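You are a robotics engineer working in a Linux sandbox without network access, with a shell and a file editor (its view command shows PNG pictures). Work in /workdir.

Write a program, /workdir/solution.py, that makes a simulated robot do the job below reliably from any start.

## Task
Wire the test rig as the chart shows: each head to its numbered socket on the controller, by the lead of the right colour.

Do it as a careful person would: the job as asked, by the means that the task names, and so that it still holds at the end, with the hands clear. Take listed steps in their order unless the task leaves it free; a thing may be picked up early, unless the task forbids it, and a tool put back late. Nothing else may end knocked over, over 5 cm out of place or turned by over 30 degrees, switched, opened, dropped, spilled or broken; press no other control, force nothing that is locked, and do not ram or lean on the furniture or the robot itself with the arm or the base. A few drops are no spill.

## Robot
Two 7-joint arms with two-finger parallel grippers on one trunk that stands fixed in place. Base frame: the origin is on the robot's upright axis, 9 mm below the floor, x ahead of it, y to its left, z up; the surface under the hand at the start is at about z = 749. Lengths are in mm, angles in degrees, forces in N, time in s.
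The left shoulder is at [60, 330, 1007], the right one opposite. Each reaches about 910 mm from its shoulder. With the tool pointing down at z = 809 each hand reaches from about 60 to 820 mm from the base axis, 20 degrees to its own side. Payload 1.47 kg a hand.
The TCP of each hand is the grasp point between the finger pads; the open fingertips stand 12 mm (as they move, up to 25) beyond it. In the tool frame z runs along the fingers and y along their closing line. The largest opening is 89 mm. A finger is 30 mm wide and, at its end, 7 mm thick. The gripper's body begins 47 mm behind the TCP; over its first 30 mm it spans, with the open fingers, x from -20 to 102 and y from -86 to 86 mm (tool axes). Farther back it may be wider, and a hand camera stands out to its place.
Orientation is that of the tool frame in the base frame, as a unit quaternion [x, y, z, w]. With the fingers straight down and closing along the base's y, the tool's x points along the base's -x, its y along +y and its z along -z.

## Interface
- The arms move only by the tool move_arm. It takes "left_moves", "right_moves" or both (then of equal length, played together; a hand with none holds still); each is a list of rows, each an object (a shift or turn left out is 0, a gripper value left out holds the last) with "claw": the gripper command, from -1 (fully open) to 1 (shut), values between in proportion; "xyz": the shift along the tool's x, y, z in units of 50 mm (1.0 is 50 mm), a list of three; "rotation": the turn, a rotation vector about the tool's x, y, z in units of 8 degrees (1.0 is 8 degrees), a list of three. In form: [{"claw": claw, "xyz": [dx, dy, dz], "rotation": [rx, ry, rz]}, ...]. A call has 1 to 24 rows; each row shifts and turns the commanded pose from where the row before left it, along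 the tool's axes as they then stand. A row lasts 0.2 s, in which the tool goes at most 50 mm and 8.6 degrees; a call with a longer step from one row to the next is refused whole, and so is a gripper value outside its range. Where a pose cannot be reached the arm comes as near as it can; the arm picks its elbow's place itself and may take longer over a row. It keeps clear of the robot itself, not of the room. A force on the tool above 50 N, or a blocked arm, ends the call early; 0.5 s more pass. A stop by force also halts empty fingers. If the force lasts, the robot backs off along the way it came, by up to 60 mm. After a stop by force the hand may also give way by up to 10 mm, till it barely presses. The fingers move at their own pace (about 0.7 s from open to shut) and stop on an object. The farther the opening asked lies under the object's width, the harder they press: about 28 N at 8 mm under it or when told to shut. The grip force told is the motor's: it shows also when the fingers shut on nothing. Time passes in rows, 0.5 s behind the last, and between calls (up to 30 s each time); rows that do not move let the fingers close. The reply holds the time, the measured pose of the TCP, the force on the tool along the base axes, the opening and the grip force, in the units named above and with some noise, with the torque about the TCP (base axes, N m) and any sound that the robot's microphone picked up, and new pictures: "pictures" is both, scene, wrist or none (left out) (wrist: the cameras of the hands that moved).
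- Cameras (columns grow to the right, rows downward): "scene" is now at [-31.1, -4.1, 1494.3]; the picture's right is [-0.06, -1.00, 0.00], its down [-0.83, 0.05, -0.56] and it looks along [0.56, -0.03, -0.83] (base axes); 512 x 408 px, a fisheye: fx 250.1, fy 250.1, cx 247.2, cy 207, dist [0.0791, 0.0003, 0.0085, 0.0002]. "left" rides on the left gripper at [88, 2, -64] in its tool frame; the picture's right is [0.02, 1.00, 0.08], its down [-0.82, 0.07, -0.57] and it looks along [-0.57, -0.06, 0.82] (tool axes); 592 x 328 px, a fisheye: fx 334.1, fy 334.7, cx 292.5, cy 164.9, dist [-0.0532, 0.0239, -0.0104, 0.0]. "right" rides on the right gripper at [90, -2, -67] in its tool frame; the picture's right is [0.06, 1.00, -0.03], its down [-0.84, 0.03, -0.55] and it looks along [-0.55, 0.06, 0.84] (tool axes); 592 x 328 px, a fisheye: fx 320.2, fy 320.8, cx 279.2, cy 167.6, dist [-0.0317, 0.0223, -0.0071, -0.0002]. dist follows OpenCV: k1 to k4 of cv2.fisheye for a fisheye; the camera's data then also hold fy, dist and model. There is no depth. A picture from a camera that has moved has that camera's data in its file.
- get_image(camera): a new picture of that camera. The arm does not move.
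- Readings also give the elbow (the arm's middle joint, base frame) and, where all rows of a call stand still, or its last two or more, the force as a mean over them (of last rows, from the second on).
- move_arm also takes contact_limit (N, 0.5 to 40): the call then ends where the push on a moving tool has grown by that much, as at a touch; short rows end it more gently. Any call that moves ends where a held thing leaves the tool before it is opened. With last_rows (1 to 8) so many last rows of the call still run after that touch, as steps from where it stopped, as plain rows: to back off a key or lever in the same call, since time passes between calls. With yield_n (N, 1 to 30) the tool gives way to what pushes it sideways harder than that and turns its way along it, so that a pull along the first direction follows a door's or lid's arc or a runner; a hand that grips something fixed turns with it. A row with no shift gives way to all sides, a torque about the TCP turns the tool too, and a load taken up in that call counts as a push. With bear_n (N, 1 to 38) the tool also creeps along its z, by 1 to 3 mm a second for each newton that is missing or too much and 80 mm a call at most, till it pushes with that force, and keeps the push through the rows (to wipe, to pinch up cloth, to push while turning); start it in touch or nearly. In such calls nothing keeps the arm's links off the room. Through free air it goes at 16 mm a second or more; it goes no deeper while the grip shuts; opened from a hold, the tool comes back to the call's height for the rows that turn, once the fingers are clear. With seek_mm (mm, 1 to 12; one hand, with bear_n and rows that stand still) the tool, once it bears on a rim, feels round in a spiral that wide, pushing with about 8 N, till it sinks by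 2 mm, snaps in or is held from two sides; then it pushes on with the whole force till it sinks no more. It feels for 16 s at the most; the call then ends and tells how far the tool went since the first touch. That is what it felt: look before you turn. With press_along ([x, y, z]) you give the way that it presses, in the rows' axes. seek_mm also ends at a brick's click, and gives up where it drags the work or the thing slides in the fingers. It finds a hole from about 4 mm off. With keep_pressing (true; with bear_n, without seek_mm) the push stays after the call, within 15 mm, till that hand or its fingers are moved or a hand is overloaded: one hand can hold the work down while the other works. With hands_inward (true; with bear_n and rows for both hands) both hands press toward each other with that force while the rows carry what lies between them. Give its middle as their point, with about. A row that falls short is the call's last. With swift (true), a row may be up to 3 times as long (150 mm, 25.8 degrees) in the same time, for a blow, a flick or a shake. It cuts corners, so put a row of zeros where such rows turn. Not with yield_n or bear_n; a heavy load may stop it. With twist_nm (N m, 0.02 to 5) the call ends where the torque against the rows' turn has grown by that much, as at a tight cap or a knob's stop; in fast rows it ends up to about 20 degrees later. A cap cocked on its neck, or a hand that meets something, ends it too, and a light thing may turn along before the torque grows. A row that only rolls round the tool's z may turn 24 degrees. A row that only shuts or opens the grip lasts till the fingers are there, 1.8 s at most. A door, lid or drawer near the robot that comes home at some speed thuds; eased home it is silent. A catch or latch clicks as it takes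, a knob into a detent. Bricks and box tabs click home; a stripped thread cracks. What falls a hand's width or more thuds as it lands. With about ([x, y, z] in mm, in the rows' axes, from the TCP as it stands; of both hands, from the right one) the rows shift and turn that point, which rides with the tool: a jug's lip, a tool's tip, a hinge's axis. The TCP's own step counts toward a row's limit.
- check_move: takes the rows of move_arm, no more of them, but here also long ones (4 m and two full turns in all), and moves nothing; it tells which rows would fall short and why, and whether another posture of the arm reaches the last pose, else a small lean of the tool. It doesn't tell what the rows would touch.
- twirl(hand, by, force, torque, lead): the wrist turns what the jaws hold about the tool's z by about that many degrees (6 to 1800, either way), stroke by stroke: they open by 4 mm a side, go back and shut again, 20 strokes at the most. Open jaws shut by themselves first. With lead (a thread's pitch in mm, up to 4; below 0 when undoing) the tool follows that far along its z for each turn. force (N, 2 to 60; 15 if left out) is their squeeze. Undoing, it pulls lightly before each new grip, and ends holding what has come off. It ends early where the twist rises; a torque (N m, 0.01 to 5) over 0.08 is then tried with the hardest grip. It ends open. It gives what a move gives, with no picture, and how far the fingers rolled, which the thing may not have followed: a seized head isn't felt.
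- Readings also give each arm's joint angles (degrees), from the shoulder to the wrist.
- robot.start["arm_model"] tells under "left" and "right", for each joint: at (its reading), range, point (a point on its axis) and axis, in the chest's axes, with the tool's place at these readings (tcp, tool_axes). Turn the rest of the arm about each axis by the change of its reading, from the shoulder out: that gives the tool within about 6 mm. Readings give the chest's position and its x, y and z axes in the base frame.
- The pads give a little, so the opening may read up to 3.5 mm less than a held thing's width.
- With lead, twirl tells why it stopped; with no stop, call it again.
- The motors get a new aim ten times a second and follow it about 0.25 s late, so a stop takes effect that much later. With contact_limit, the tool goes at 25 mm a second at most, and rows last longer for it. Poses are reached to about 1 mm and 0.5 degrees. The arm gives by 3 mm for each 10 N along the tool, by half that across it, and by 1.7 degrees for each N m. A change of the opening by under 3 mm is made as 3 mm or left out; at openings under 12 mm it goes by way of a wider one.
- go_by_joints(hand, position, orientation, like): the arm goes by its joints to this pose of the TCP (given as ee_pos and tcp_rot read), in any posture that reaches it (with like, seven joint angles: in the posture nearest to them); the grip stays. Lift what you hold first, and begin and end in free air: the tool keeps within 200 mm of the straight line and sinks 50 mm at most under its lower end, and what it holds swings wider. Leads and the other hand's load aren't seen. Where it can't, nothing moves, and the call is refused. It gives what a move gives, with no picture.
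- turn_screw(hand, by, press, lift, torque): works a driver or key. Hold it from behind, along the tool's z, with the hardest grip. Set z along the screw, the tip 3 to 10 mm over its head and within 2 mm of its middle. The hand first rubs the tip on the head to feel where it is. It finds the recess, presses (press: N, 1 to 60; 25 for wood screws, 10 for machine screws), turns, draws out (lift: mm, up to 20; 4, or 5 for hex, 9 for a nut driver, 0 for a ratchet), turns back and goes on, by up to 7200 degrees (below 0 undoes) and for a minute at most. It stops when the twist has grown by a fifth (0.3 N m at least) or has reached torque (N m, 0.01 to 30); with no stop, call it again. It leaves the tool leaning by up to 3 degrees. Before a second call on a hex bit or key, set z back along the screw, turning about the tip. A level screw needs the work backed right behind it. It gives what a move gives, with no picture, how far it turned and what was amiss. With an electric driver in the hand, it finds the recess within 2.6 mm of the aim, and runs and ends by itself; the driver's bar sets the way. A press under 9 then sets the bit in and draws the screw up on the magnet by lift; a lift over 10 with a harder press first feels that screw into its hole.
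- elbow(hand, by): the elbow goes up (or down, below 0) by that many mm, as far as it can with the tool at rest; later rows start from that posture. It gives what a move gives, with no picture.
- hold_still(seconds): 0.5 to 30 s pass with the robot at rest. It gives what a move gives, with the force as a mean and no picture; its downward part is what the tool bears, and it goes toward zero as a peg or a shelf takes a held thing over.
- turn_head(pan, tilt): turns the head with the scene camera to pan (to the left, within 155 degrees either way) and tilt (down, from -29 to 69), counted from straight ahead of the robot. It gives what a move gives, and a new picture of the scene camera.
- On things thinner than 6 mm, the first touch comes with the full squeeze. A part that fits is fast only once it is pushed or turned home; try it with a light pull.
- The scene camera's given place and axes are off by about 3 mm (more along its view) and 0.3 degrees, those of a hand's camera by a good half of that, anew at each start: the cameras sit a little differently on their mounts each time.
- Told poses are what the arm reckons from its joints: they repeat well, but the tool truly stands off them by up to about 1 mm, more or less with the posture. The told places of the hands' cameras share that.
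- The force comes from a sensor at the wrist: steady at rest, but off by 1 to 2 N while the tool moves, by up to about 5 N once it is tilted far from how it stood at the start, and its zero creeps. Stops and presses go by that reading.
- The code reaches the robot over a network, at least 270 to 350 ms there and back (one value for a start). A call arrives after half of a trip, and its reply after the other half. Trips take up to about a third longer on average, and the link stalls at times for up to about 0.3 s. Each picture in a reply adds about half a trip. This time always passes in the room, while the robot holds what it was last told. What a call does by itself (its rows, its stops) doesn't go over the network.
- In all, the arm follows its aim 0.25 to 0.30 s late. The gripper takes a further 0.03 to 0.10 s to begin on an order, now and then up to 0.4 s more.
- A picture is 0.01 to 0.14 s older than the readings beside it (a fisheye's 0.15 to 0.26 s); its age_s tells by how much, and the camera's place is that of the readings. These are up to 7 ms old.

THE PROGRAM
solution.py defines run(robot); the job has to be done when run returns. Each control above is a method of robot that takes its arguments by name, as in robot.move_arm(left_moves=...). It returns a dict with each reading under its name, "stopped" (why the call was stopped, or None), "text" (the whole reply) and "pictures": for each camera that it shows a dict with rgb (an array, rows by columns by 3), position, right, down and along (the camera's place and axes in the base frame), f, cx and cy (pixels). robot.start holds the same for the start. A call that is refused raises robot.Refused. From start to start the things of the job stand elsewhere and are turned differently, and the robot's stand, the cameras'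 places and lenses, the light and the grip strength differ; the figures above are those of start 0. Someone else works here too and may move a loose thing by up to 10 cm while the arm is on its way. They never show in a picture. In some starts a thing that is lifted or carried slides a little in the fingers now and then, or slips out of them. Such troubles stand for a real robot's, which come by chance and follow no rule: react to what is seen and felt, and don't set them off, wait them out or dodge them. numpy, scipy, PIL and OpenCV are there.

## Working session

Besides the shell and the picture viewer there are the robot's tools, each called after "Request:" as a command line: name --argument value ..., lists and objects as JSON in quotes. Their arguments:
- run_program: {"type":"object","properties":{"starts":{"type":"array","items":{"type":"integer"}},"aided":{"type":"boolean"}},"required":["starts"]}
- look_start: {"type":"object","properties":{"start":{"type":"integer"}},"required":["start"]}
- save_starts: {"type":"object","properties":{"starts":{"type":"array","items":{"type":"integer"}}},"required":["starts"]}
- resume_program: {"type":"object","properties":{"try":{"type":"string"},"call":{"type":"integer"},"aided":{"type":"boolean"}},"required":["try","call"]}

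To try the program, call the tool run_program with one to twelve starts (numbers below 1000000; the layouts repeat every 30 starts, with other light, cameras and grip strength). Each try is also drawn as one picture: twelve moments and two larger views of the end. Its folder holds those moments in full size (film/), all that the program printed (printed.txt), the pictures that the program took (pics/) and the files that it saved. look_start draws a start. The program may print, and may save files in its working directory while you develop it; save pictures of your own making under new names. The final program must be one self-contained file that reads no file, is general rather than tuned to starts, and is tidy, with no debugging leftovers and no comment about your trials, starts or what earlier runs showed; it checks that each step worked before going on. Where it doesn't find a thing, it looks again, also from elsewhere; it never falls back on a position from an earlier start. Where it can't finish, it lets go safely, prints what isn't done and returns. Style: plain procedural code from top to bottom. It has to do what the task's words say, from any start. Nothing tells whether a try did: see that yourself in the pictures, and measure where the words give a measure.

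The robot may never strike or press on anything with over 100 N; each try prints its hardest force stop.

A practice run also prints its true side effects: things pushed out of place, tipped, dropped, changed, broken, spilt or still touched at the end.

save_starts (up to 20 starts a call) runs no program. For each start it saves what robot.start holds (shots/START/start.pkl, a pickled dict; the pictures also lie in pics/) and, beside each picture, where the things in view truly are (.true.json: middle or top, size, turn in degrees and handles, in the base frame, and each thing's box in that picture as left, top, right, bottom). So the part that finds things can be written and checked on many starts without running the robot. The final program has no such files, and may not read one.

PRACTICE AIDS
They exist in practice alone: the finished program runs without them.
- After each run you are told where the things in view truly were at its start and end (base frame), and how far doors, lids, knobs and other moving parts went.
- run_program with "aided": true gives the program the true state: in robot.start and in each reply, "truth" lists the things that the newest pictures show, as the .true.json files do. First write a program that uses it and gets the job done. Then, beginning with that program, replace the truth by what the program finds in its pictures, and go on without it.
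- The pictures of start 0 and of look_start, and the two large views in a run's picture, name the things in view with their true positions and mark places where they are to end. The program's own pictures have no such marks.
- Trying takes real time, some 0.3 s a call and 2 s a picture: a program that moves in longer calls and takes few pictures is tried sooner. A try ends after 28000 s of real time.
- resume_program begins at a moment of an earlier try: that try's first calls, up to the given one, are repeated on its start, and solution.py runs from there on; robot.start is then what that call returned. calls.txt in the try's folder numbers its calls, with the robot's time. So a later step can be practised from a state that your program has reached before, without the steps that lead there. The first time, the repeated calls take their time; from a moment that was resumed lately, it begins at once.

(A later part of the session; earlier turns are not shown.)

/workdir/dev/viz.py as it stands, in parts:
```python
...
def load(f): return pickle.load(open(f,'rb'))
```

```bash
cd /workdir && ls . src dev runs | head -100 && cat src/p1_geometry.py src/p2_motion.py
```

```text
.:
dev
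pics
runs
shots
solution.py
src
start0
tmp

dev:
base.py
exp1.py
exp2.py
exp3.py
exp4.py
exp5.py
hooks.py
lib.py
mont.py
viz.py

runs:
002_start1
004_start0
005_start0
006_start0
007_start0
007_start10
007_start13
007_start15
007_start16
007_start18
007_start2
007_start26
007_start27
007_start3
007_start5
007_start8
008_start0
008_start10
008_start15
008_start16
008_start26
008_start28
008_start3
008_start5

src:
p1_geometry.py
p2_motion.py
p3_station.py
"""Wire the test rig as its chart shows.

The program finds the controller and the heads, reads the chart, and then takes one plug after
the other from the bench and pushes it home: the left hand serves the heads, the right hand the
controller. Lengths are in mm, angles in degrees, forces in N.
"""
import cv2
import numpy as np
from scipy import ndimage
from scipy.optimize import least_squares, linear_sum_assignment, minimize
from scipy.spatial.transform import Rotation

HANDS = ("left", "right")
SIDE = {"left": 1.0, "right": -1.0}
COLOURS = ("blue", "red", "green", "yellow", "white")
UP = np.array([0.0, 0.0, 1.0])

# Rough sizes of the unit that each hand serves: socket height over the bench, socket pitch,
# top over the sockets, and the middle, width and height of the text that names a socket.
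NOMINAL_BENCH = 742.0
UNITS = {
    "left": {"height": 94.0, "pitch": 60.0, "top": 37.0, "text": (24.5, 46.0, 12.5)},
    "right": {"height": 61.0, "pitch": 53.5, "top": 47.0, "text": (28.5, 28.0, 28.0)},
}


# ---------------------------------------------------------------- geometry and cameras

def direction(heading):
    return np.array([np.cos(np.radians(heading)), np.sin(np.radians(heading)), 0.0])


def wrap(angle):
    return (angle + 180.0) % 360.0 - 180.0


def tool_axes(heading, lean=0.0, roll=0.0):
    """Fingers down, camera behind. Lean tips the fingers ahead, roll tips them to the left."""
    return Rotation.from_euler("ZXY", [heading, roll, 180.0 - lean], degrees=True).as_matrix()


def camera_axes(pic):
    return np.array([pic["right"], pic["down"], pic["along"]], float)


def lens_stretch(pic, angle):
    k, s = pic["dist"], np.minimum(angle, 1.3) ** 2
    return 1 + s * (k[0] + s * (k[1] + s * (k[2] + s * k[3])))


def project(pic, points):
    q = (np.asarray(points, float) - pic["position"]) @ camera_axes(pic).T
    r = np.hypot(q[..., 0], q[..., 1]) + 1e-9
    angle = np.arctan2(r, q[..., 2])
    scale = angle * lens_stretch(pic, angle) / r
    return q[..., :2] * scale[..., None] * [pic["f"], pic["fy"]] + [pic["cx"], pic["cy"]]


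def in_frame(pic, pixels, border=2):
    rows, columns = pic["rgb"].shape[:2]
    return np.all((pixels >= border) & (pixels <= [columns - 1 - border, rows - 1 - border]), axis=-1)


def resample(image, pixels):
    pixels = pixels.astype(np.float32)
    return cv2.remap(image.astype(np.float32), pixels[..., 0], pixels[..., 1], cv2.INTER_LINEAR,
                     borderMode=cv2.BORDER_REPLICATE)


def colours_at(pic, points):
    return resample(pic["rgb"], project(pic, points))


def plane_grid(centre, right, down, width, height, step):
    """Points of a rectangle, as rows by columns by 3, with the centre on the middle point."""
    across = np.arange(-int(width / 2 / step), int(width / 2 / step) + 1) * step
    along = np.arange(-int(height / 2 / step), int(height / 2 / step) + 1) * step
    return centre + across[None, :, None] * right + along[:, None, None] * down


def face_grid(centre, heading, width, height, step):
    return plane_grid(centre, direction(heading - 90), -UP, width, height, step)


def top_grid(centre, heading, width, depth, step):
    return plane_grid(centre, direction(heading - 90), -direction(heading), width, depth, step)


def peak(image):
    return np.unravel_index(np.argmax(image), image.shape)


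def correlate(image, template):
    """Normalised correlation of an odd-sized template, at the image's own size."""
    rows, columns = template.shape[0] // 2, template.shape[1] // 2
    padded = np.pad(image.astype(np.float32), ((rows, rows), (columns, columns)), mode="edge")
    return cv2.matchTemplate(padded, template.astype(np.float32), cv2.TM_CCOEFF_NORMED)


# ---------------------------------------------------------------- moving the arms

def pose(job, hand):
    reading = job["now"]
    return np.array(reading[hand + "_ee_pos"], float), Rotation.from_quat(reading[hand + "_tcp_rot"]).as_matrix()


def claw(opening):
    return float(np.clip(1 - opening / 44.4, -1, 1))


def row_count(start, end, stride):
    turn = np.degrees(Rotation.from_matrix(start[1].T @ end[1]).magnitude())
    return int(max(1, np.ceil(np.linalg.norm(end[0] - start[0]) / stride), np.ceil(turn / 8.0)))


def straight_rows(start, end, count):
    turn = Rotation.from_matrix(start[1].T @ end[1]).as_rotvec() / count
    rows = []
    for i in range(count):
        axes = start[1] @ Rotation.from_rotvec(turn * i).as_matrix()
        rows.append({"xyz": (axes.T @ (end[0] - start[0]) / count / 50).tolist(),
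                     "rotation": (np.degrees(turn) / 8).tolist()})
    return rows


def play(job, rows, **options):
    """Run the hands' rows, in as many calls as they take. False if something stopped them."""
    length = max(len(hand_rows) for hand_rows in rows.values())
    rows = {hand: hand_rows + [{}] * (length - len(hand_rows)) for hand, hand_rows in rows.items()}
    for first in range(0, length, 24):
        arguments = {hand + "_moves": hand_rows[first:first + 24] for hand, hand_rows in rows.items()}
        arguments.update(options)
        if first + 24 < length:
            arguments.pop("pictures", None)
        job["now"] = job["robot"].move_arm(**arguments)
        if job["now"]["stopped"]:
            return False
    return True


def move(job, paths, stride=45.0, opening=None, settle=False, **options):
    """Take each hand through its list of poses. False if something stopped the move."""
    rows = {}
    for hand, path in paths.items():
        rows[hand] = []
        for start, end in zip([pose(job, hand)] + path, path):
            rows[hand] += straight_rows(start, end, row_count(start, end, stride))
        if settle or "pictures" in options:
            rows[hand] += [{}, {}]
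        if opening is not None:
            rows[hand][0]["claw"] = claw(opening)
    return play(job, rows, **options)


def wrist_picture(job, hand):
    """The hand's newest picture, with the camera's place corrected and the tool's state added."""
    pictures = job["now"].get("pictures") or {}
    if hand not in pictures:
        pictures = job["robot"].get_image(camera=hand)["pictures"]
    pic = dict(pictures[hand], tool=pose(job, hand), opening=job["now"][hand + "_opening"])
    pic["position"] = pic["position"] + pic["tool"][1] @ job["camera shift"][hand]
    return pic
```

```bash
cd /workdir && cat src/p3_station.py dev/hooks.py dev/lib.py dev/viz.py dev/exp5.py
```

```text
# ---------------------------------------------------------------- the units and their sockets

def spot_units(pic):
    """Rough socket rows from the scene picture, or None.

    The controller shows as a pale top over a dark front, the heads as a motley strip to its left.
    """
    step, level = 4.0, NOMINAL_BENCH + UNITS["right"]["height"] + UNITS["right"]["top"]
    template = np.zeros((37, 83), np.float32)
    template[:18, 7:-7], template[19:, 7:-7] = 1.0, -1.0
    template[:18, :7] = template[:18, -7:] = -1.0
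    template[19:, :7] = template[19:, -7:] = 2.5
    template = (template - template.mean()) / np.abs(template).sum()
    best = None
    for heading in np.arange(-14.0, 14.1, 1.0):
        grid = top_grid(np.array([630.0, 50.0, level]), heading, 1300, 560, step)
        light = np.log(colours_at(pic, grid).mean(axis=2) + 6)
        block = cv2.filter2D(light, -1, template)
        edge = np.zeros_like(light)
        edge[2:-2] = light[:-4] - light[4:]
        score = block * np.maximum(ndimage.percentile_filter(edge, 15, size=(1, 63)), 0)
        score[:20], score[-20:], score[:, :110], score[:, -42:] = 0, 0, 0, 0
        if best is None or score.max() > best[0]:
            best = (score.max(), heading, grid, peak(score))
    score, heading, grid, (row, column) = best
    if score < 0.25:
        return None
    tops = np.log(colours_at(pic, grid[row - 20:row - 6, :column - 52]).mean(axis=0) + 6)
    changes = np.minimum(np.linalg.norm(np.gradient(tops, axis=0), axis=1), 0.12)
    changes[tops.mean(axis=1) < np.median(tops) - 0.9] = -0.12
    columns = {"right": column, "left": int(np.argmax(ndimage.uniform_filter1d(changes, 77, mode="constant")))}
    return {hand: {"centre": np.append(grid[row, columns[hand], :2], NOMINAL_BENCH + UNITS[hand]["height"]),
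                   "heading": heading, "pitch": UNITS[hand]["pitch"]} for hand in HANDS}


def socket_place(row, index):
    return row["centre"] + np.multiply.outer((np.asarray(index) - 2) * row["pitch"], direction(row["heading"] - 90))


def hole_match(pic, grid, step):
    """How well each point of a grid on a unit's face looks like a dark hole in a plain surround."""
    offsets = np.arange(-int(7 / step), int(7 / step) + 1) * step
    template = np.clip((np.hypot(*np.meshgrid(offsets, offsets)) - 2.6) / 2.0, -0.5, 0.5)
    light = colours_at(pic, grid).mean(axis=2)
    around = ndimage.uniform_filter(light, len(offsets))
    deep = ndimage.gaussian_filter(light, 1 / step) < 0.72 * around - 2
    return correlate(light, template) * (deep & in_frame(pic, project(pic, grid), 8))


def find_hole(pic, place, heading, reach):
    """The middle of the hole that shows within reach of a place on a face, or None."""
    step = 0.25
    grid = face_grid(place, heading, 2 * reach + 14, 2 * reach + 14, step)
    match = hole_match(pic, grid, step) * (np.linalg.norm(grid - place, axis=2) <= reach)
    return grid[peak(match)] if match.max() > 0.8 else None


def find_holes(pic, row):
    """The pixels of the sockets of a roughly known row, by index; empty unless all five show."""
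    grid = face_grid(row["centre"], row["heading"], 480, 100, 0.5)
    match = ndimage.maximum_filter(np.maximum(hole_match(pic, grid, 0.5) - 0.6, 0), 9)[::2, ::2]
    grid = grid[::2, ::2]
    best = (0.0, None)
    for pitch in row["pitch"] * np.arange(0.86, 1.14, 0.015):
        for slope in np.arange(-0.06, 0.061, 0.02):
            shifts = np.rint(np.outer(np.arange(-2, 3) * pitch, [slope, 1.0])).astype(int)
            total = sum(np.roll(match, -shift, axis=(0, 1)) for shift in shifts)
            if total.max() > best[0]:
                best = (total.max(), shifts + peak(ndimage.uniform_filter(total, 3)))
    if best[1] is None:
        return []
    cells = np.clip(best[1], 0, np.array(match.shape) - 1)
    holes = [find_hole(pic, grid[tuple(cell)], row["heading"], 5) for cell in cells]
    if any(hole is None for hole in holes):
        return []
    return [(pic, index, project(pic, hole)) for index, hole in enumerate(holes)]


def fit_row(sightings, row):
    """The level, evenly spaced row that explains the sightings, and its error in pixels."""
    def unpack(x):
        return {"centre": x[:3], "heading": x[3], "pitch": x[4]}

    def misses(x):
        return np.concatenate([project(pic, socket_place(unpack(x), index)) - pixel
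                               for pic, index, pixel in sightings])

    fit = least_squares(misses, [*row["centre"], row["heading"], row["pitch"]], loss="soft_l1")
    return unpack(fit.x), float(np.sqrt(np.mean(fit.fun ** 2)))


def camera_shift(pics):
    """How far a hand's camera sits from its told place, from the outline of the open fingers."""
    edges = []
    for pic in pics:
        inner = pic["opening"] / 2 + 0.8
        outline = np.array([[-15.8, inner, -18.0], [-15.8, inner, 11.4], [14.0, inner, 11.4],
                            [14.0, inner + 7.2, 11.4], [14.0, inner + 7.2, -5.0]])
        spots = np.concatenate([np.linspace(a, b, 14)[2:-2] for a, b in zip(outline, outline[1:])])
        ahead = spots + 0.01 * np.repeat(np.diff(outline, axis=0), 10, axis=0)
        light = ndimage.gaussian_filter(pic["rgb"].mean(axis=2), 0.8)
        place, axes = pic["tool"]
        for side in (1, -1):
            points = place + spots * [1, side, 1] @ axes.T
            tangent = project(pic, place + ahead * [1, side, 1] @ axes.T) - project(pic, points)
            outward = tangent[:, ::-1] * [side, -side] / np.linalg.norm(tangent, axis=1, keepdims=True)
            edges.append((pic, light, points, outward))

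    def contrast(shifts, gap):
        total = 0.0
        for pic, light, points, outward in edges:
            pixels = project(pic, points - (shifts @ pic["tool"][1].T)[:, None])
            a, b, c, d = (resample(light, pixels + k * outward) for k in (gap, -gap, 4, -4))
            total = total + ((a - b) / (c + d + 20)).mean(axis=1)
        return total

    shift = np.zeros(3)
    for reach, count, gap in ((7.0, 15, 2.0), (1.5, 11, 1.2), (0.4, 9, 1.2)):
        trials = shift + np.stack(np.meshgrid(*[np.linspace(-reach, reach, count)] * 3), axis=-1).reshape(-1, 3)
        shift = trials[np.argmax(contrast(trials, gap))]
    return shift


def prepare(job):
    """Open both hands, take them out of the scene camera's way and set their cameras right."""
    pics = {hand: [wrist_picture(job, hand)] for hand in HANDS}
    aside = {"left": [(np.array([300.0, 520.0, 1050.0]), tool_axes(25, -10))],
             "right": [(np.array([310.0, -370.0, 1050.0]), tool_axes(-5, -10))]}
    move(job, aside, opening=89, pictures="wrist")
    for hand in HANDS:
        pics[hand].append(wrist_picture(job, hand))
        job["camera shift"][hand] = camera_shift([pic for pic in pics[hand] if pic["opening"] > 85])


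def unit_view(row, hand, back, across):
    """A pose from which the hand's camera sees the sockets below its shut fingers."""
    place = row["centre"] - back * direction(row["heading"]) + across * direction(row["heading"] + 90)
    return place + (70 + 0.85 * back) * UP, tool_axes(row["heading"] + 5 * SIDE[hand], 25)


def survey_units(job):
    """Measure both socket rows. Gives each hand's pictures of its unit, or None."""
    for pan, tilt in ((3, 45), (-10, 38), (15, 52)):
        job["now"] = job["robot"].turn_head(pan=pan, tilt=tilt)
        job["scene"] = job["now"]["pictures"]["scene"]
        rows = spot_units(job["scene"])
        if rows is None:
            continue
        sightings = {hand: [] for hand in HANDS}
        errors = dict.fromkeys(HANDS, np.inf)
        for back, across in ((85, 0), (55, 75), (55, -75), (65, 20), (110, 90), (110, -90)):
            move(job, {hand: [unit_view(rows[hand], hand, back, across)] for hand in HANDS},
                 opening=0, pictures="wrist")
            for hand in HANDS:
                sightings[hand] += find_holes(wrist_picture(job, hand), rows[hand])
                if len(sightings[hand]) >= 10:
                    row, errors[hand] = fit_row(sightings[hand], rows[hand])
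                    rows[hand] = row if errors[hand] < 1.2 else rows[hand]
            if all(len(sightings[hand]) >= 15 and errors[hand] < 1.2 for hand in HANDS):
                job["rows"] = rows
                return {hand: [pic for pic, index, _ in sightings[hand] if index == 0] for hand in HANDS}
        move(job, {hand: [(np.array([300.0, 450 * SIDE[hand], 1050.0]), tool_axes(15 * SIDE[hand]))] for hand in HANDS})
    return None




# ---- development hooks
import pickle
np.set_printoptions(precision=1, suppress=True, linewidth=200, legacy="1.25")
_n = [0]
_wp = wrist_picture
def wrist_picture(job, hand):
    import sys
    pic = _wp(job, hand)
    _n[0] += 1
    who = sys._getframe(1).f_code.co_name
    if who.startswith("<"): who = sys._getframe(2).f_code.co_name
    pic["id"] = _n[0]
    pic["truth"] = job["now"].get("truth")
    pickle.dump({"pic": pic, "hand": hand, "job": {k: v for k, v in job.items() if k not in ("robot", "now", "scene", "views")}, "time": job["now"]["time"]}, open("w%03d_%s_%s.pkl" % (_n[0], hand, job.get("tag", who)), "wb"))
    return pic
import glob
exec(''.join(open(f).read() for f in sorted(glob.glob('/workdir/src/p*.py'))))
from viz import *
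np.set_printoptions(precision=1,suppress=True,linewidth=200)
import numpy as np, cv2, pickle
from base import sample, unit
def rect(p,o,u,v,w,h,s,grid=20,gamma=.7):
    a=(np.arange(int(w*s))+.5)/s-w/2;b=(np.arange(int(h*s))+.5)/s-h/2
    P=np.array(o)+a[None,:,None]*unit(u)+b[:,None,None]*unit(v)
    im=sample(p,P)[...,::-1].copy()
    im=(255*(im/255.)**gamma).astype(np.uint8)
    if grid:
      for x in np.arange(-(w//2//grid)*grid,w/2,grid):
        X=int((x+w/2)*s);cv2.line(im,(X,0),(X,6),(0,255,255));cv2.putText(im,str(int(x)),(X-10,18),0,.35,(0,255,255))
        for y in np.arange(-(h//2//grid)*grid,h/2,grid): cv2.circle(im,(X,int((y+h/2)*s)),1,(0,0,255),-1)
      for y in np.arange(-(h//2//grid)*grid,h/2,grid):
        Y=int((y+h/2)*s);cv2.line(im,(0,Y),(6,Y),(0,255,255));cv2.putText(im,str(int(y)),(8,Y+4),0,.35,(0,255,255))
    return im
def tile(ims,cols,out='/workdir/tmp/a.png'):
    H=max(i.shape[0] for i in ims);W=max(i.shape[1] for i in ims)
    ims=[np.pad(i if i.ndim==3 else np.dstack([i]*3),((0,H-i.shape[0]),(0,W-i.shape[1]),(0,0))) for i in ims]
    while len(ims)%cols: ims.append(ims[0]*0)
    cv2.imwrite(out,np.vstack([np.hstack(ims[i:i+cols]) for i in range(0,len(ims),cols)]))
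def load(f): return pickle.load(open(f,'rb'))


def show(job, hand, what, col=None):
    r = job["now"]; p, R = pose(job, hand)
    out = [l for l in r["text"].split("\n") if not l.startswith(("left", "right", "chest", "head pan", "time")) or "sank" in l or "felt" in l or "went" in l]
    print(what, r["time"], hand, p, "F", r[hand + "_ft_force"], "open", r[hand + "_opening"], "J", np.round(r[hand + "_joint angles"]), out)
    if col:
        c = [t for t in r.get("truth", []) if t["name"] == col + " plug"]
        if c:
            t = min(c, key=lambda t: np.linalg.norm(np.array(t["centre"]) - p))
            print("      inhand", R.T @ (np.array(t["centre"]) - p), "dyaw", round((t["yaw"] - np.degrees(np.arctan2(-R[1, 0], -R[0, 0]))) % 180 - 90, 1), "tilt", t.get("tilt"))


def run(robot):
    job = {"robot": robot, "now": robot.start, "camera shift": {h: np.zeros(3) for h in HANDS}}
    prepare(job)
    print(job["camera shift"])
    pics = survey_units(job)
    pickle.dump(job["scene"], open("scene.pkl", "wb"))
    rows = job["rows"]; print(job["now"]["time"], rows)
    def over(h):
        r = rows[h]
        return r["centre"] * [1, 1, 0] + [0, 0, NOMINAL_BENCH + 350] - 160 * direction(r["heading"]) + 110 * SIDE[h] * direction(r["heading"] + 90), tool_axes(r["heading"] + 10 * SIDE[h], -5)
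    move(job, {h: [over(h)] for h in HANDS}, pictures="wrist")
    job["tag"] = "over"
    for h in HANDS: wrist_picture(job, h); show(job, h, "over")
    T = job["now"]["truth"]
    for h in HANDS:
        r = rows[h]; col = COLOURS[int(r["centre"][0] * 10) % 5]
        for _ in range(5):
            t = max([t for t in T if t["name"] == col + " plug"], key=lambda t: t["centre"][1] * SIDE[h])
            c = np.array(t["centre"]); a = t["yaw"] % 180 + 90
            a = a if np.sin(np.radians(a)) * SIDE[h] > 0 else a - 180
            if (r["centre"] - c) @ direction(r["heading"]) > 85: break
            col = COLOURS[COLOURS.index(col) - 1]
        print("=====", h, col, c, a)
        R = tool_axes(a, 3); g = c - 6 * direction(a) - 18.5 * R[:, 2]
        hov = g + 55 * UP + 35 * direction(a)
        move(job, {h: [(hov + 100 * UP, R), (hov, R)]}, opening=26, pictures="wrist")
        job["tag"] = "hover"; wrist_picture(job, h); show(job, h, "hover", col)
        move(job, {h: [(g + 20 * UP, R), (g + 7 * UP, R)]}, stride=20)
        move(job, {h: [(g - 8 * UP, R)]}, contact_limit=4); show(job, h, "touch")
        p = pose(job, h)[0]
        play(job, {h: straight_rows(pose(job, h), (p + 1.0 * UP, R), 1) + [{}, {"claw": 1.0}, {}]}, pictures="wrist")
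        job["tag"] = "grip"; wrist_picture(job, h); show(job, h, "grip", col)
        p, R1 = pose(job, h); held = R1.T @ (c - p); held[1] = 0
        k = (0 if h == "left" else 4) if int(r["centre"][1]) % 2 else (4 if h == "left" else 0)
        s = socket_place(r, k); d = direction(r["heading"]); R2 = tool_axes(r["heading"], 3)
        at = lambda depth: (s + (depth - 24) * d - R2 @ held, R2)
        move(job, {h: [(p + 130 * UP, R), (at(-30)[0] * [1, 1, 0] + [0, 0, p[2] + 130], R2), at(-16)]}, stride=30, pictures="wrist")
        job["tag"] = "front"; pic = wrist_picture(job, h); show(job, h, "front", col)
        hole = find_hole(pic, s, r["heading"], 5)
        print("socket", k, "pose err", pose(job, h)[0] - at(-16)[0], "hole", None if hole is None else hole - s)
        if np.linalg.norm(pose(job, h)[0] - at(-16)[0]) < 3:
            if hole is not None: s = hole
            move(job, {h: [at(-2)]}, settle=True); show(job, h, "near")
            play(job, {h: [{}] * 4}, bear_n=24, seek_mm=4, press_along=(R2.T @ d).tolist(), pictures="wrist"); show(job, h, "seek", col)
            print("   rel", tool_axes(r["heading"]).T @ (pose(job, h)[0] - at(0)[0]))
        play(job, {h: [{"claw": claw(26)}, {}]}); show(job, h, "open")
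        move(job, {h: [(pose(job, h)[0] + 60 * UP, R2)]}, pictures="wrist")
        job["tag"] = "after"; wrist_picture(job, h); show(job, h, "after", col)
        move(job, {h: [over(h)]})
```

```bash
cd /workdir && ls runs/008_start5; cat runs/008_start5/printed.txt | cut -c1-260; cat runs/008_start5/calls.txt | cut -c1-200 | head -20
```

```text
calls.txt
film
film.png
pics
printed.txt
scene.pkl
solution.py
w001_left_prepare.pkl
w002_right_prepare.pkl
w003_left_prepare.pkl
w004_right_prepare.pkl
w005_left_survey_units.pkl
w006_right_survey_units.pkl
w007_left_survey_units.pkl
w008_right_survey_units.pkl
w009_left_survey_units.pkl
w010_right_survey_units.pkl
w011_left_over.pkl
w012_right_over.pkl
w013_left_hover.pkl
w014_left_grip.pkl
w015_left_front.pkl
w016_left_after.pkl
w017_right_hover.pkl
w018_right_grip.pkl
w019_right_front.pkl
w020_right_after.pkl
{'left': array([-1.1, -0.6, -2.4]), 'right': array([-2.5,  1.7,  0.8])}
13.2 {'left': {'centre': array([511.1, 328.3, 821.8]), 'heading': 2.5424335767486737, 'pitch': 57.18688939648209}, 'right': {'centre': array([531.1, -50.7, 789.7]), 'heading': 2.846775547552928, 'pitch': 50.81891900576527}}
over 16.1 left [ 346.3  431.1 1092. ] F [-0.2, 0.0, -0.1] open 0.0 J [-57. -34.  27. 122.  12.  94. 158.] []
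over 16.1 right [ 376.3 -167.8 1091.6] F [-0.3, 0.1, -0.1] open 0.0 J [  39.  -20.  -11.  116.   -1.   88. -144.] []
===== left blue [337. 445. 738.] 103.0
hover 19.6 left [332.8 468.3 936.1] F [0.1, -0.1, 0.2] open 25.9 J [-136. -116.   46.  141.   71.  135.  175.] []
      inhand [ 30.6  -6.7 197. ] dyaw 12.4 tilt 90
touch 21.8 left [332.1 467.6 933. ] F [0.0, 0.0, 0.0] open 25.9 J [-136. -116.   46.  142.   71.  135.  175.] []
grip 22.8 left [331.2 468.8 933.9] F [0.2, 0.0, -0.1] open 25.9 J [-136. -115.   46.  141.   71.  135.  175.] []
      inhand [ 28.9  -8.1 195.1] dyaw 12.0 tilt 90
front 28.2 left [ 493.4  211.8 1017.1] F [0.1, 0.2, 0.1] open 25.9 J [-121. -106.   34.  110.   92.  145.  142.] []
      inhand [161.9 237.4 272.4] dyaw -79.3 tilt 90
socket 4 pose err [-1.4 -1.3 -1. ] hole [ 0.  -0.2  1.5]
near 29.8 left [ 509.1  213.6 1019.6] F [0.0, 0.1, 0.0] open 25.9 J [-122. -104.   35.  107.   93.  144.  144.] []
seek 52.2 left [ 554.3  211.1 1017.2] F [-7.9, 1.2, 1.2] open 25.9 J [-120.  -97.   44.  100.   94.  134.  149.] ['the left tool went since the first touch: [1.6, -4.2, -2.3]']
      inhand [225.1 250.8 257.5] dyaw -80.0 tilt 90
   rel [-43.3  -4.4   2.4]
open 53.6 left [ 554.3  211.1 1017.2] F [-7.9, 1.1, 1.2] open 25.9 J [-120.  -97.   44.  100.   94.  134.  149.] []
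after 55.2 left [ 553.1  209.  1071.2] F [-19.6, -1.1, -10.3] open 25.9 J [-124.  -89.   40.   90.   91.  137.  150.] []
      inhand [223.7 245.  321.4] dyaw -79.9 tilt 90
===== right blue [ 414. -184.  738.] 246.0
hover 62.2 right [ 400.7 -209.7  811.8] F [0.2, 0.2, 0.0] open 25.9 J [ 21.  -2.  -1. 148.  -4.  36. -43.] []
      inhand [32.9  1.8 72.1] dyaw 0.1 tilt 90
touch 65.5 right [ 417.4 -177.3  757. ] F [-0.4, -0.2, 1.6] open 25.9 J [ 23.  11.   1. 144.  -4.  27. -39.] ["stopped in row 1 (right hand): the force on the tool changed by as much as was asked; the commanded pose now lies on the row's line, as far along as 
grip 67.7 right [ 417.3 -177.4  757.8] F [0.1, 0.1, 0.0] open 12.9 J [ 23.  11.   0. 144.  -5.  27. -38.] []
      inhand [-6.3 -0.4 20.2] dyaw 0.1 tilt 90
front 74.5 right [478.   49.  809.8] F [0.1, 0.4, -0.1] open 12.9 J [  31.   28.   12.  107.  -12.   43. -132.] []
      inhand [-5.9 -1.3 20.1] dyaw -0.8 tilt 90
socket 0 pose err [-0.8  0.5  0.3] hole [-0.   0.7 -0.8]
near 76.0 right [492.9  49.3 808.2] F [0.0, 0.3, 0.0] open 12.9 J [  31.   30.   12.  104.  -12.   44. -134.] []
seek 82.7 right [507.1  51.  810.1] F [-1.1, 0.7, -0.1] open 12.9 J [  29.   34.   14.   96.  -10.   52. -136.] ['the right tool went since the first touch: [8.6, 0.7, 2.1]', 'heard: snap', 'stopped in row 4 (right hand): it sank and bears again, or is held fr
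      inhand [-6.2 -0.9 21. ] dyaw -9.9 tilt 88
   rel [-12.4   0.3  -1.3]
open 84.3 right [507.1  51.  810.1] F [0.0, 0.5, 0.0] open 25.9 J [  29.   34.   14.   96.  -10.   52. -136.] []
after 85.9 right [508.   50.7 870. ] F [0.1, 0.3, 0.1] open 25.9 J [  29.   27.   14.   98.  -10.   53. -135.] []
      inhand [-0.9 -1.  81.1] dyaw -8.9 tilt 88
1 2.5 s move_arm
2 4.5 s turn_head
3 8.6 s move_arm
4 10.7 s move_arm
5 13.2 s move_arm
6 16.1 s move_arm
7 19.6 s move_arm
8 20.8 s move_arm
9 21.8 s move_arm
10 22.8 s move_arm
11 28.2 s move_arm
12 29.8 s move_arm
13 52.2 s move_arm
14 53.6 s move_arm
15 55.2 s move_arm
16 57.6 s move_arm
17 62.2 s move_arm
18 64.0 s move_arm
19 65.5 s move_arm
20 67.7 s move_arm
```

View /workdir/start0/pics/000_scene.png

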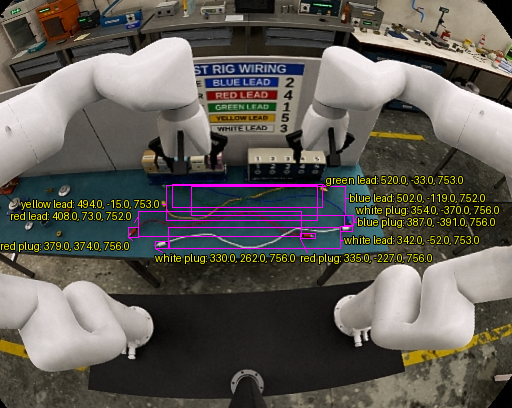

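```bash
cd /workdir && python -c "
import pickle,numpy as np
np.set_printoptions(precision=1,suppress=True,linewidth=200)
for s in range(30):
    d=pickle.load(open(f'shots/{s}/start.pkl','rb'))
    print(s,np.round(d['left_ee_pos']),np.round(d['left_joint angles']),np.round(d['right_ee_pos']),np.round(d['right_joint angles']))
import pprint
pprint.pprint(d['arm_model'],width=200)
"
```

```text
0 [ 379.  100. 1074.] [  50.  -17.  -12.  117.   -4.   80. -141.] [ 414. -206. 1041.] [  65.  -26.  -38.  124.  -16.   78. -146.]
1 [ 450.  288. 1051.] [  92.  -50.  -58.  117.  -41.   94. -137.] [ 383.  -81. 1122.] [  44.  -13.   -5.  105.   -1.   88. -141.]
2 [ 354.  167. 1123.] [  48.  -27.  -14.  116.   -6.   90. -144.] [ 378. -101. 1133.] [  49.  -16.  -11.  106.   -3.   90. -141.]
3 [ 348.  180. 1110.] [  50.  -30.  -16.  120.   -8.   89. -144.] [ 376. -107. 1087.] [  50.  -18.  -13.  115.   -4.   83. -141.]
4 [ 414.  206. 1068.] [  93.  -41.  -52.  118.  -31.   90. -131.] [ 373. -119. 1076.] [  55.  -21.  -17.  119.   -6.   81. -140.]
5 [ 278.  666. 1078.] [-64. -15.   6. 114.   2.  81. 122.] [ 379.  -97. 1072.] [  48.  -17.  -10.  116.   -3.   80. -141.]
6 [ 407.  221. 1116.] [  90.  -40.  -48.  112.  -29.   97. -133.] [ 378. -100. 1078.] [  53.  -17.  -14.  116.   -4.   81. -140.]
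7 [ 403.  227. 1088.] [  30.  -24.  -11.  120.   -4.   84. -159.] [ 387.  -61. 1075.] [  36.  -11.    4.  111.    1.   80. -141.]
8 [ 411.  212. 1024.] [  92.  -44.  -54.  126.  -34.   85. -130.] [ 379. -100. 1111.] [  48.  -16.  -10.  110.   -3.   86. -142.]
9 [ 374.  116. 1119.] [  52.  -19.  -14.  110.   -4.   88. -141.] [ 392. -245. 1111.] [  86.  -45.  -44.  116.  -30.   98. -134.]
10 [ 422.  351. 1047.] [  57.  -36.  -46.  125.  -25.   83. -159.] [ 387.  -54. 1093.] [  38.  -10.    2.  107.    0.   83. -140.]
11 [ 333.  207. 1123.] [  72.  -40.  -29.  120.  -18.   97. -134.] [ 383.  -80. 1083.] [  43.  -14.   -4.  112.   -1.   81. -141.]
12 [ 454.  210. 1062.] [ 103.  -42.  -61.  112.  -36.   91. -131.] [ 381.  -89. 1092.] [  47.  -15.   -9.  112.   -2.   83. -141.]
13 [ 420.  193. 1058.] [  31.  -18.   -9.  120.   -3.   78. -157.] [ 374. -117. 1106.] [  55.  -20.  -17.  113.   -6.   86. -140.]
14 [ 408.  218. 1094.] [  91.  -42.  -49.  115.  -30.   94. -132.] [ 447. -117. 1042.] [  39.   -7.  -10.  112.   -1.   75. -150.]
15 [ 394.  384. 1074.] [-46. -32.  27. 125.  14.  84. 156.] [ 463.   -2. 1046.] [  26.    8.   14.   94.   -2.   78. -139.]
16 [ 399.  234. 1074.] [  30.  -25.  -11.  123.   -5.   82. -159.] [ 384.  -76. 1113.] [  44.  -12.   -5.  106.   -1.   86. -141.]
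17 [ 370.  130. 1101.] [  44.  -21.   -9.  116.   -3.   85. -144.] [ 429. -172. 1028.] [  66.  -19.  -37.  122.  -12.   74. -146.]
18 [ 396.  240. 1078.] [  45.  -28.  -23.  123.  -10.   83. -154.] [ 438. -148. 1042.] [  75.  -17.  -43.  117.  -12.   76. -144.]
19 [ 392.  246. 1107.] [  42.  -28.  -21.  118.  -10.   88. -156.] [ 442. -137. 1025.] [  72.  -13.  -41.  118.   -9.   72. -146.]
20 [ 429.  173. 1068.] [  28.  -15.   -4.  116.   -1.   79. -156.] [ 372. -121. 1087.] [  56.  -21.  -18.  117.   -6.   83. -140.]
21 [ 338.  198. 1131.] [  64.  -36.  -25.  118.  -14.   95. -138.] [ 442. -136. 1035.] [  74.  -14.  -42.  116.   -9.   74. -145.]
22 [ 372.  275. 1104.] [  34.  -32.  -17.  122.   -9.   89. -160.] [ 488.  -87. 1088.] [  17.    3.   13.   94.   -1.   83. -150.]
23 [ 413.  208. 1073.] [  92.  -41.  -51.  118.  -31.   91. -131.] [ 374. -115. 1080.] [  55.  -20.  -17.  118.   -6.   82. -140.]
24 [ 432.  167. 1072.] [  52.  -16.  -24.  114.   -6.   80. -150.] [ 458. -206. 1037.] [  94.  -32.  -62.  116.  -28.   81. -138.]
25 [ 460.  372. 1126.] [  86.  -45.  -57.  102.  -38.  104. -151.] [ 384.  -76. 1059.] [  42.  -13.   -3.  116.   -1.   78. -141.]
26 [ 413.  490. 1091.] [-63. -21.  31. 114.  11.  84. 145.] [ 462.  -18. 1081.] [  27.    6.   12.   91.   -1.   83. -141.]
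27 [ 370.  128. 1091.] [  44.  -21.   -9.  117.   -3.   84. -144.] [ 367. -137. 1104.] [  58.  -24.  -20.  116.   -8.   86. -140.]
28 [ 361.  152. 1102.] [  64.  -28.  -25.  118.  -11.   87. -138.] [ 430. -172. 1034.] [  66.  -19.  -37.  121.  -12.   75. -146.]
29 [ 416.  203. 1042.] [  71.  -28.  -42.  124.  -19.   79. -143.] [ 416. -204. 1066.] [  91.  -39.  -52.  118.  -29.   88. -132.]
{'left': {'at': [71.42, -28.09, -41.83, 123.63, -18.65, 78.67, -143.08],
          'axis': [[0.0, 0.0, -1.0], [0.9479, 0.3186, 0.0], [0.15, -0.4462, -0.8823], [0.5188, 0.7951, -0.314], [-0.7839, 0.589, 0.1965], [0.6007, 0.7995, -0.0004], [0.0003, 0.0003, 1.0]],
          'point': [[60.0, 330.0, 0.0], [60.0, 330.0, 0.0], [16.0, 460.7, 258.5], [60.2, 439.2, 276.9], [355.1, 248.6, 281.6], [355.1, 248.6, 281.6], [415.9, 202.9, 184.6]],
          'range': [[-175.0, 175.0], [-116.0, 118.0], [-175.0, 175.0], [-3.0, 181.0], [-175.0, 175.0], [-95.0, 178.0], [-175.0, 175.0]],
          'slides': [False, False, False, False, False, False, False],
          'tcp': [415.8, 202.9, 34.8],
          'tool_axes': [[-1.0, -0.0001, 0.0003], [-0.0001, 1.0, -0.0003], [-0.0003, -0.0003, -1.0]]},
 'right': {'at': [90.86, -38.75, -51.45, 118.52, -29.37, 88.29, -132.53],
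           'axis': [[0.0, 0.0, 1.0], [-0.9999, -0.0151, 0.0], [0.0094, -0.6258, 0.7799], [-0.6323, 0.6005, 0.4895], [0.6761, 0.7362, -0.0298], [-0.7365, 0.6764, -0.0008], [0.0006, -0.0005, -1.0]],
           'point': [[60.0, -330.0, 0.0], [60.0, -330.0, 0.0], [62.8, -513.4, 228.5], [103.4, -487.2, 249.0], [364.3, -259.3, 306.3], [364.3, -259.3, 306.3], [415.8, -203.4, 209.3]],
           'range': [[-175.0, 175.0], [-116.0, 118.0], [-175.0, 175.0], [-3.0, 181.0], [-175.0, 175.0], [-95.0, 178.0], [-175.0, 175.0]],
           'slides': [False, False, False, False, False, False, False],
           'tcp': [415.9, -203.4, 59.5],
           'tool_axes': [[-1.0, 0.0006, -0.0006], [0.0006, 1.0, -0.0005], [0.0006, -0.0005, -1.0]]}}
```

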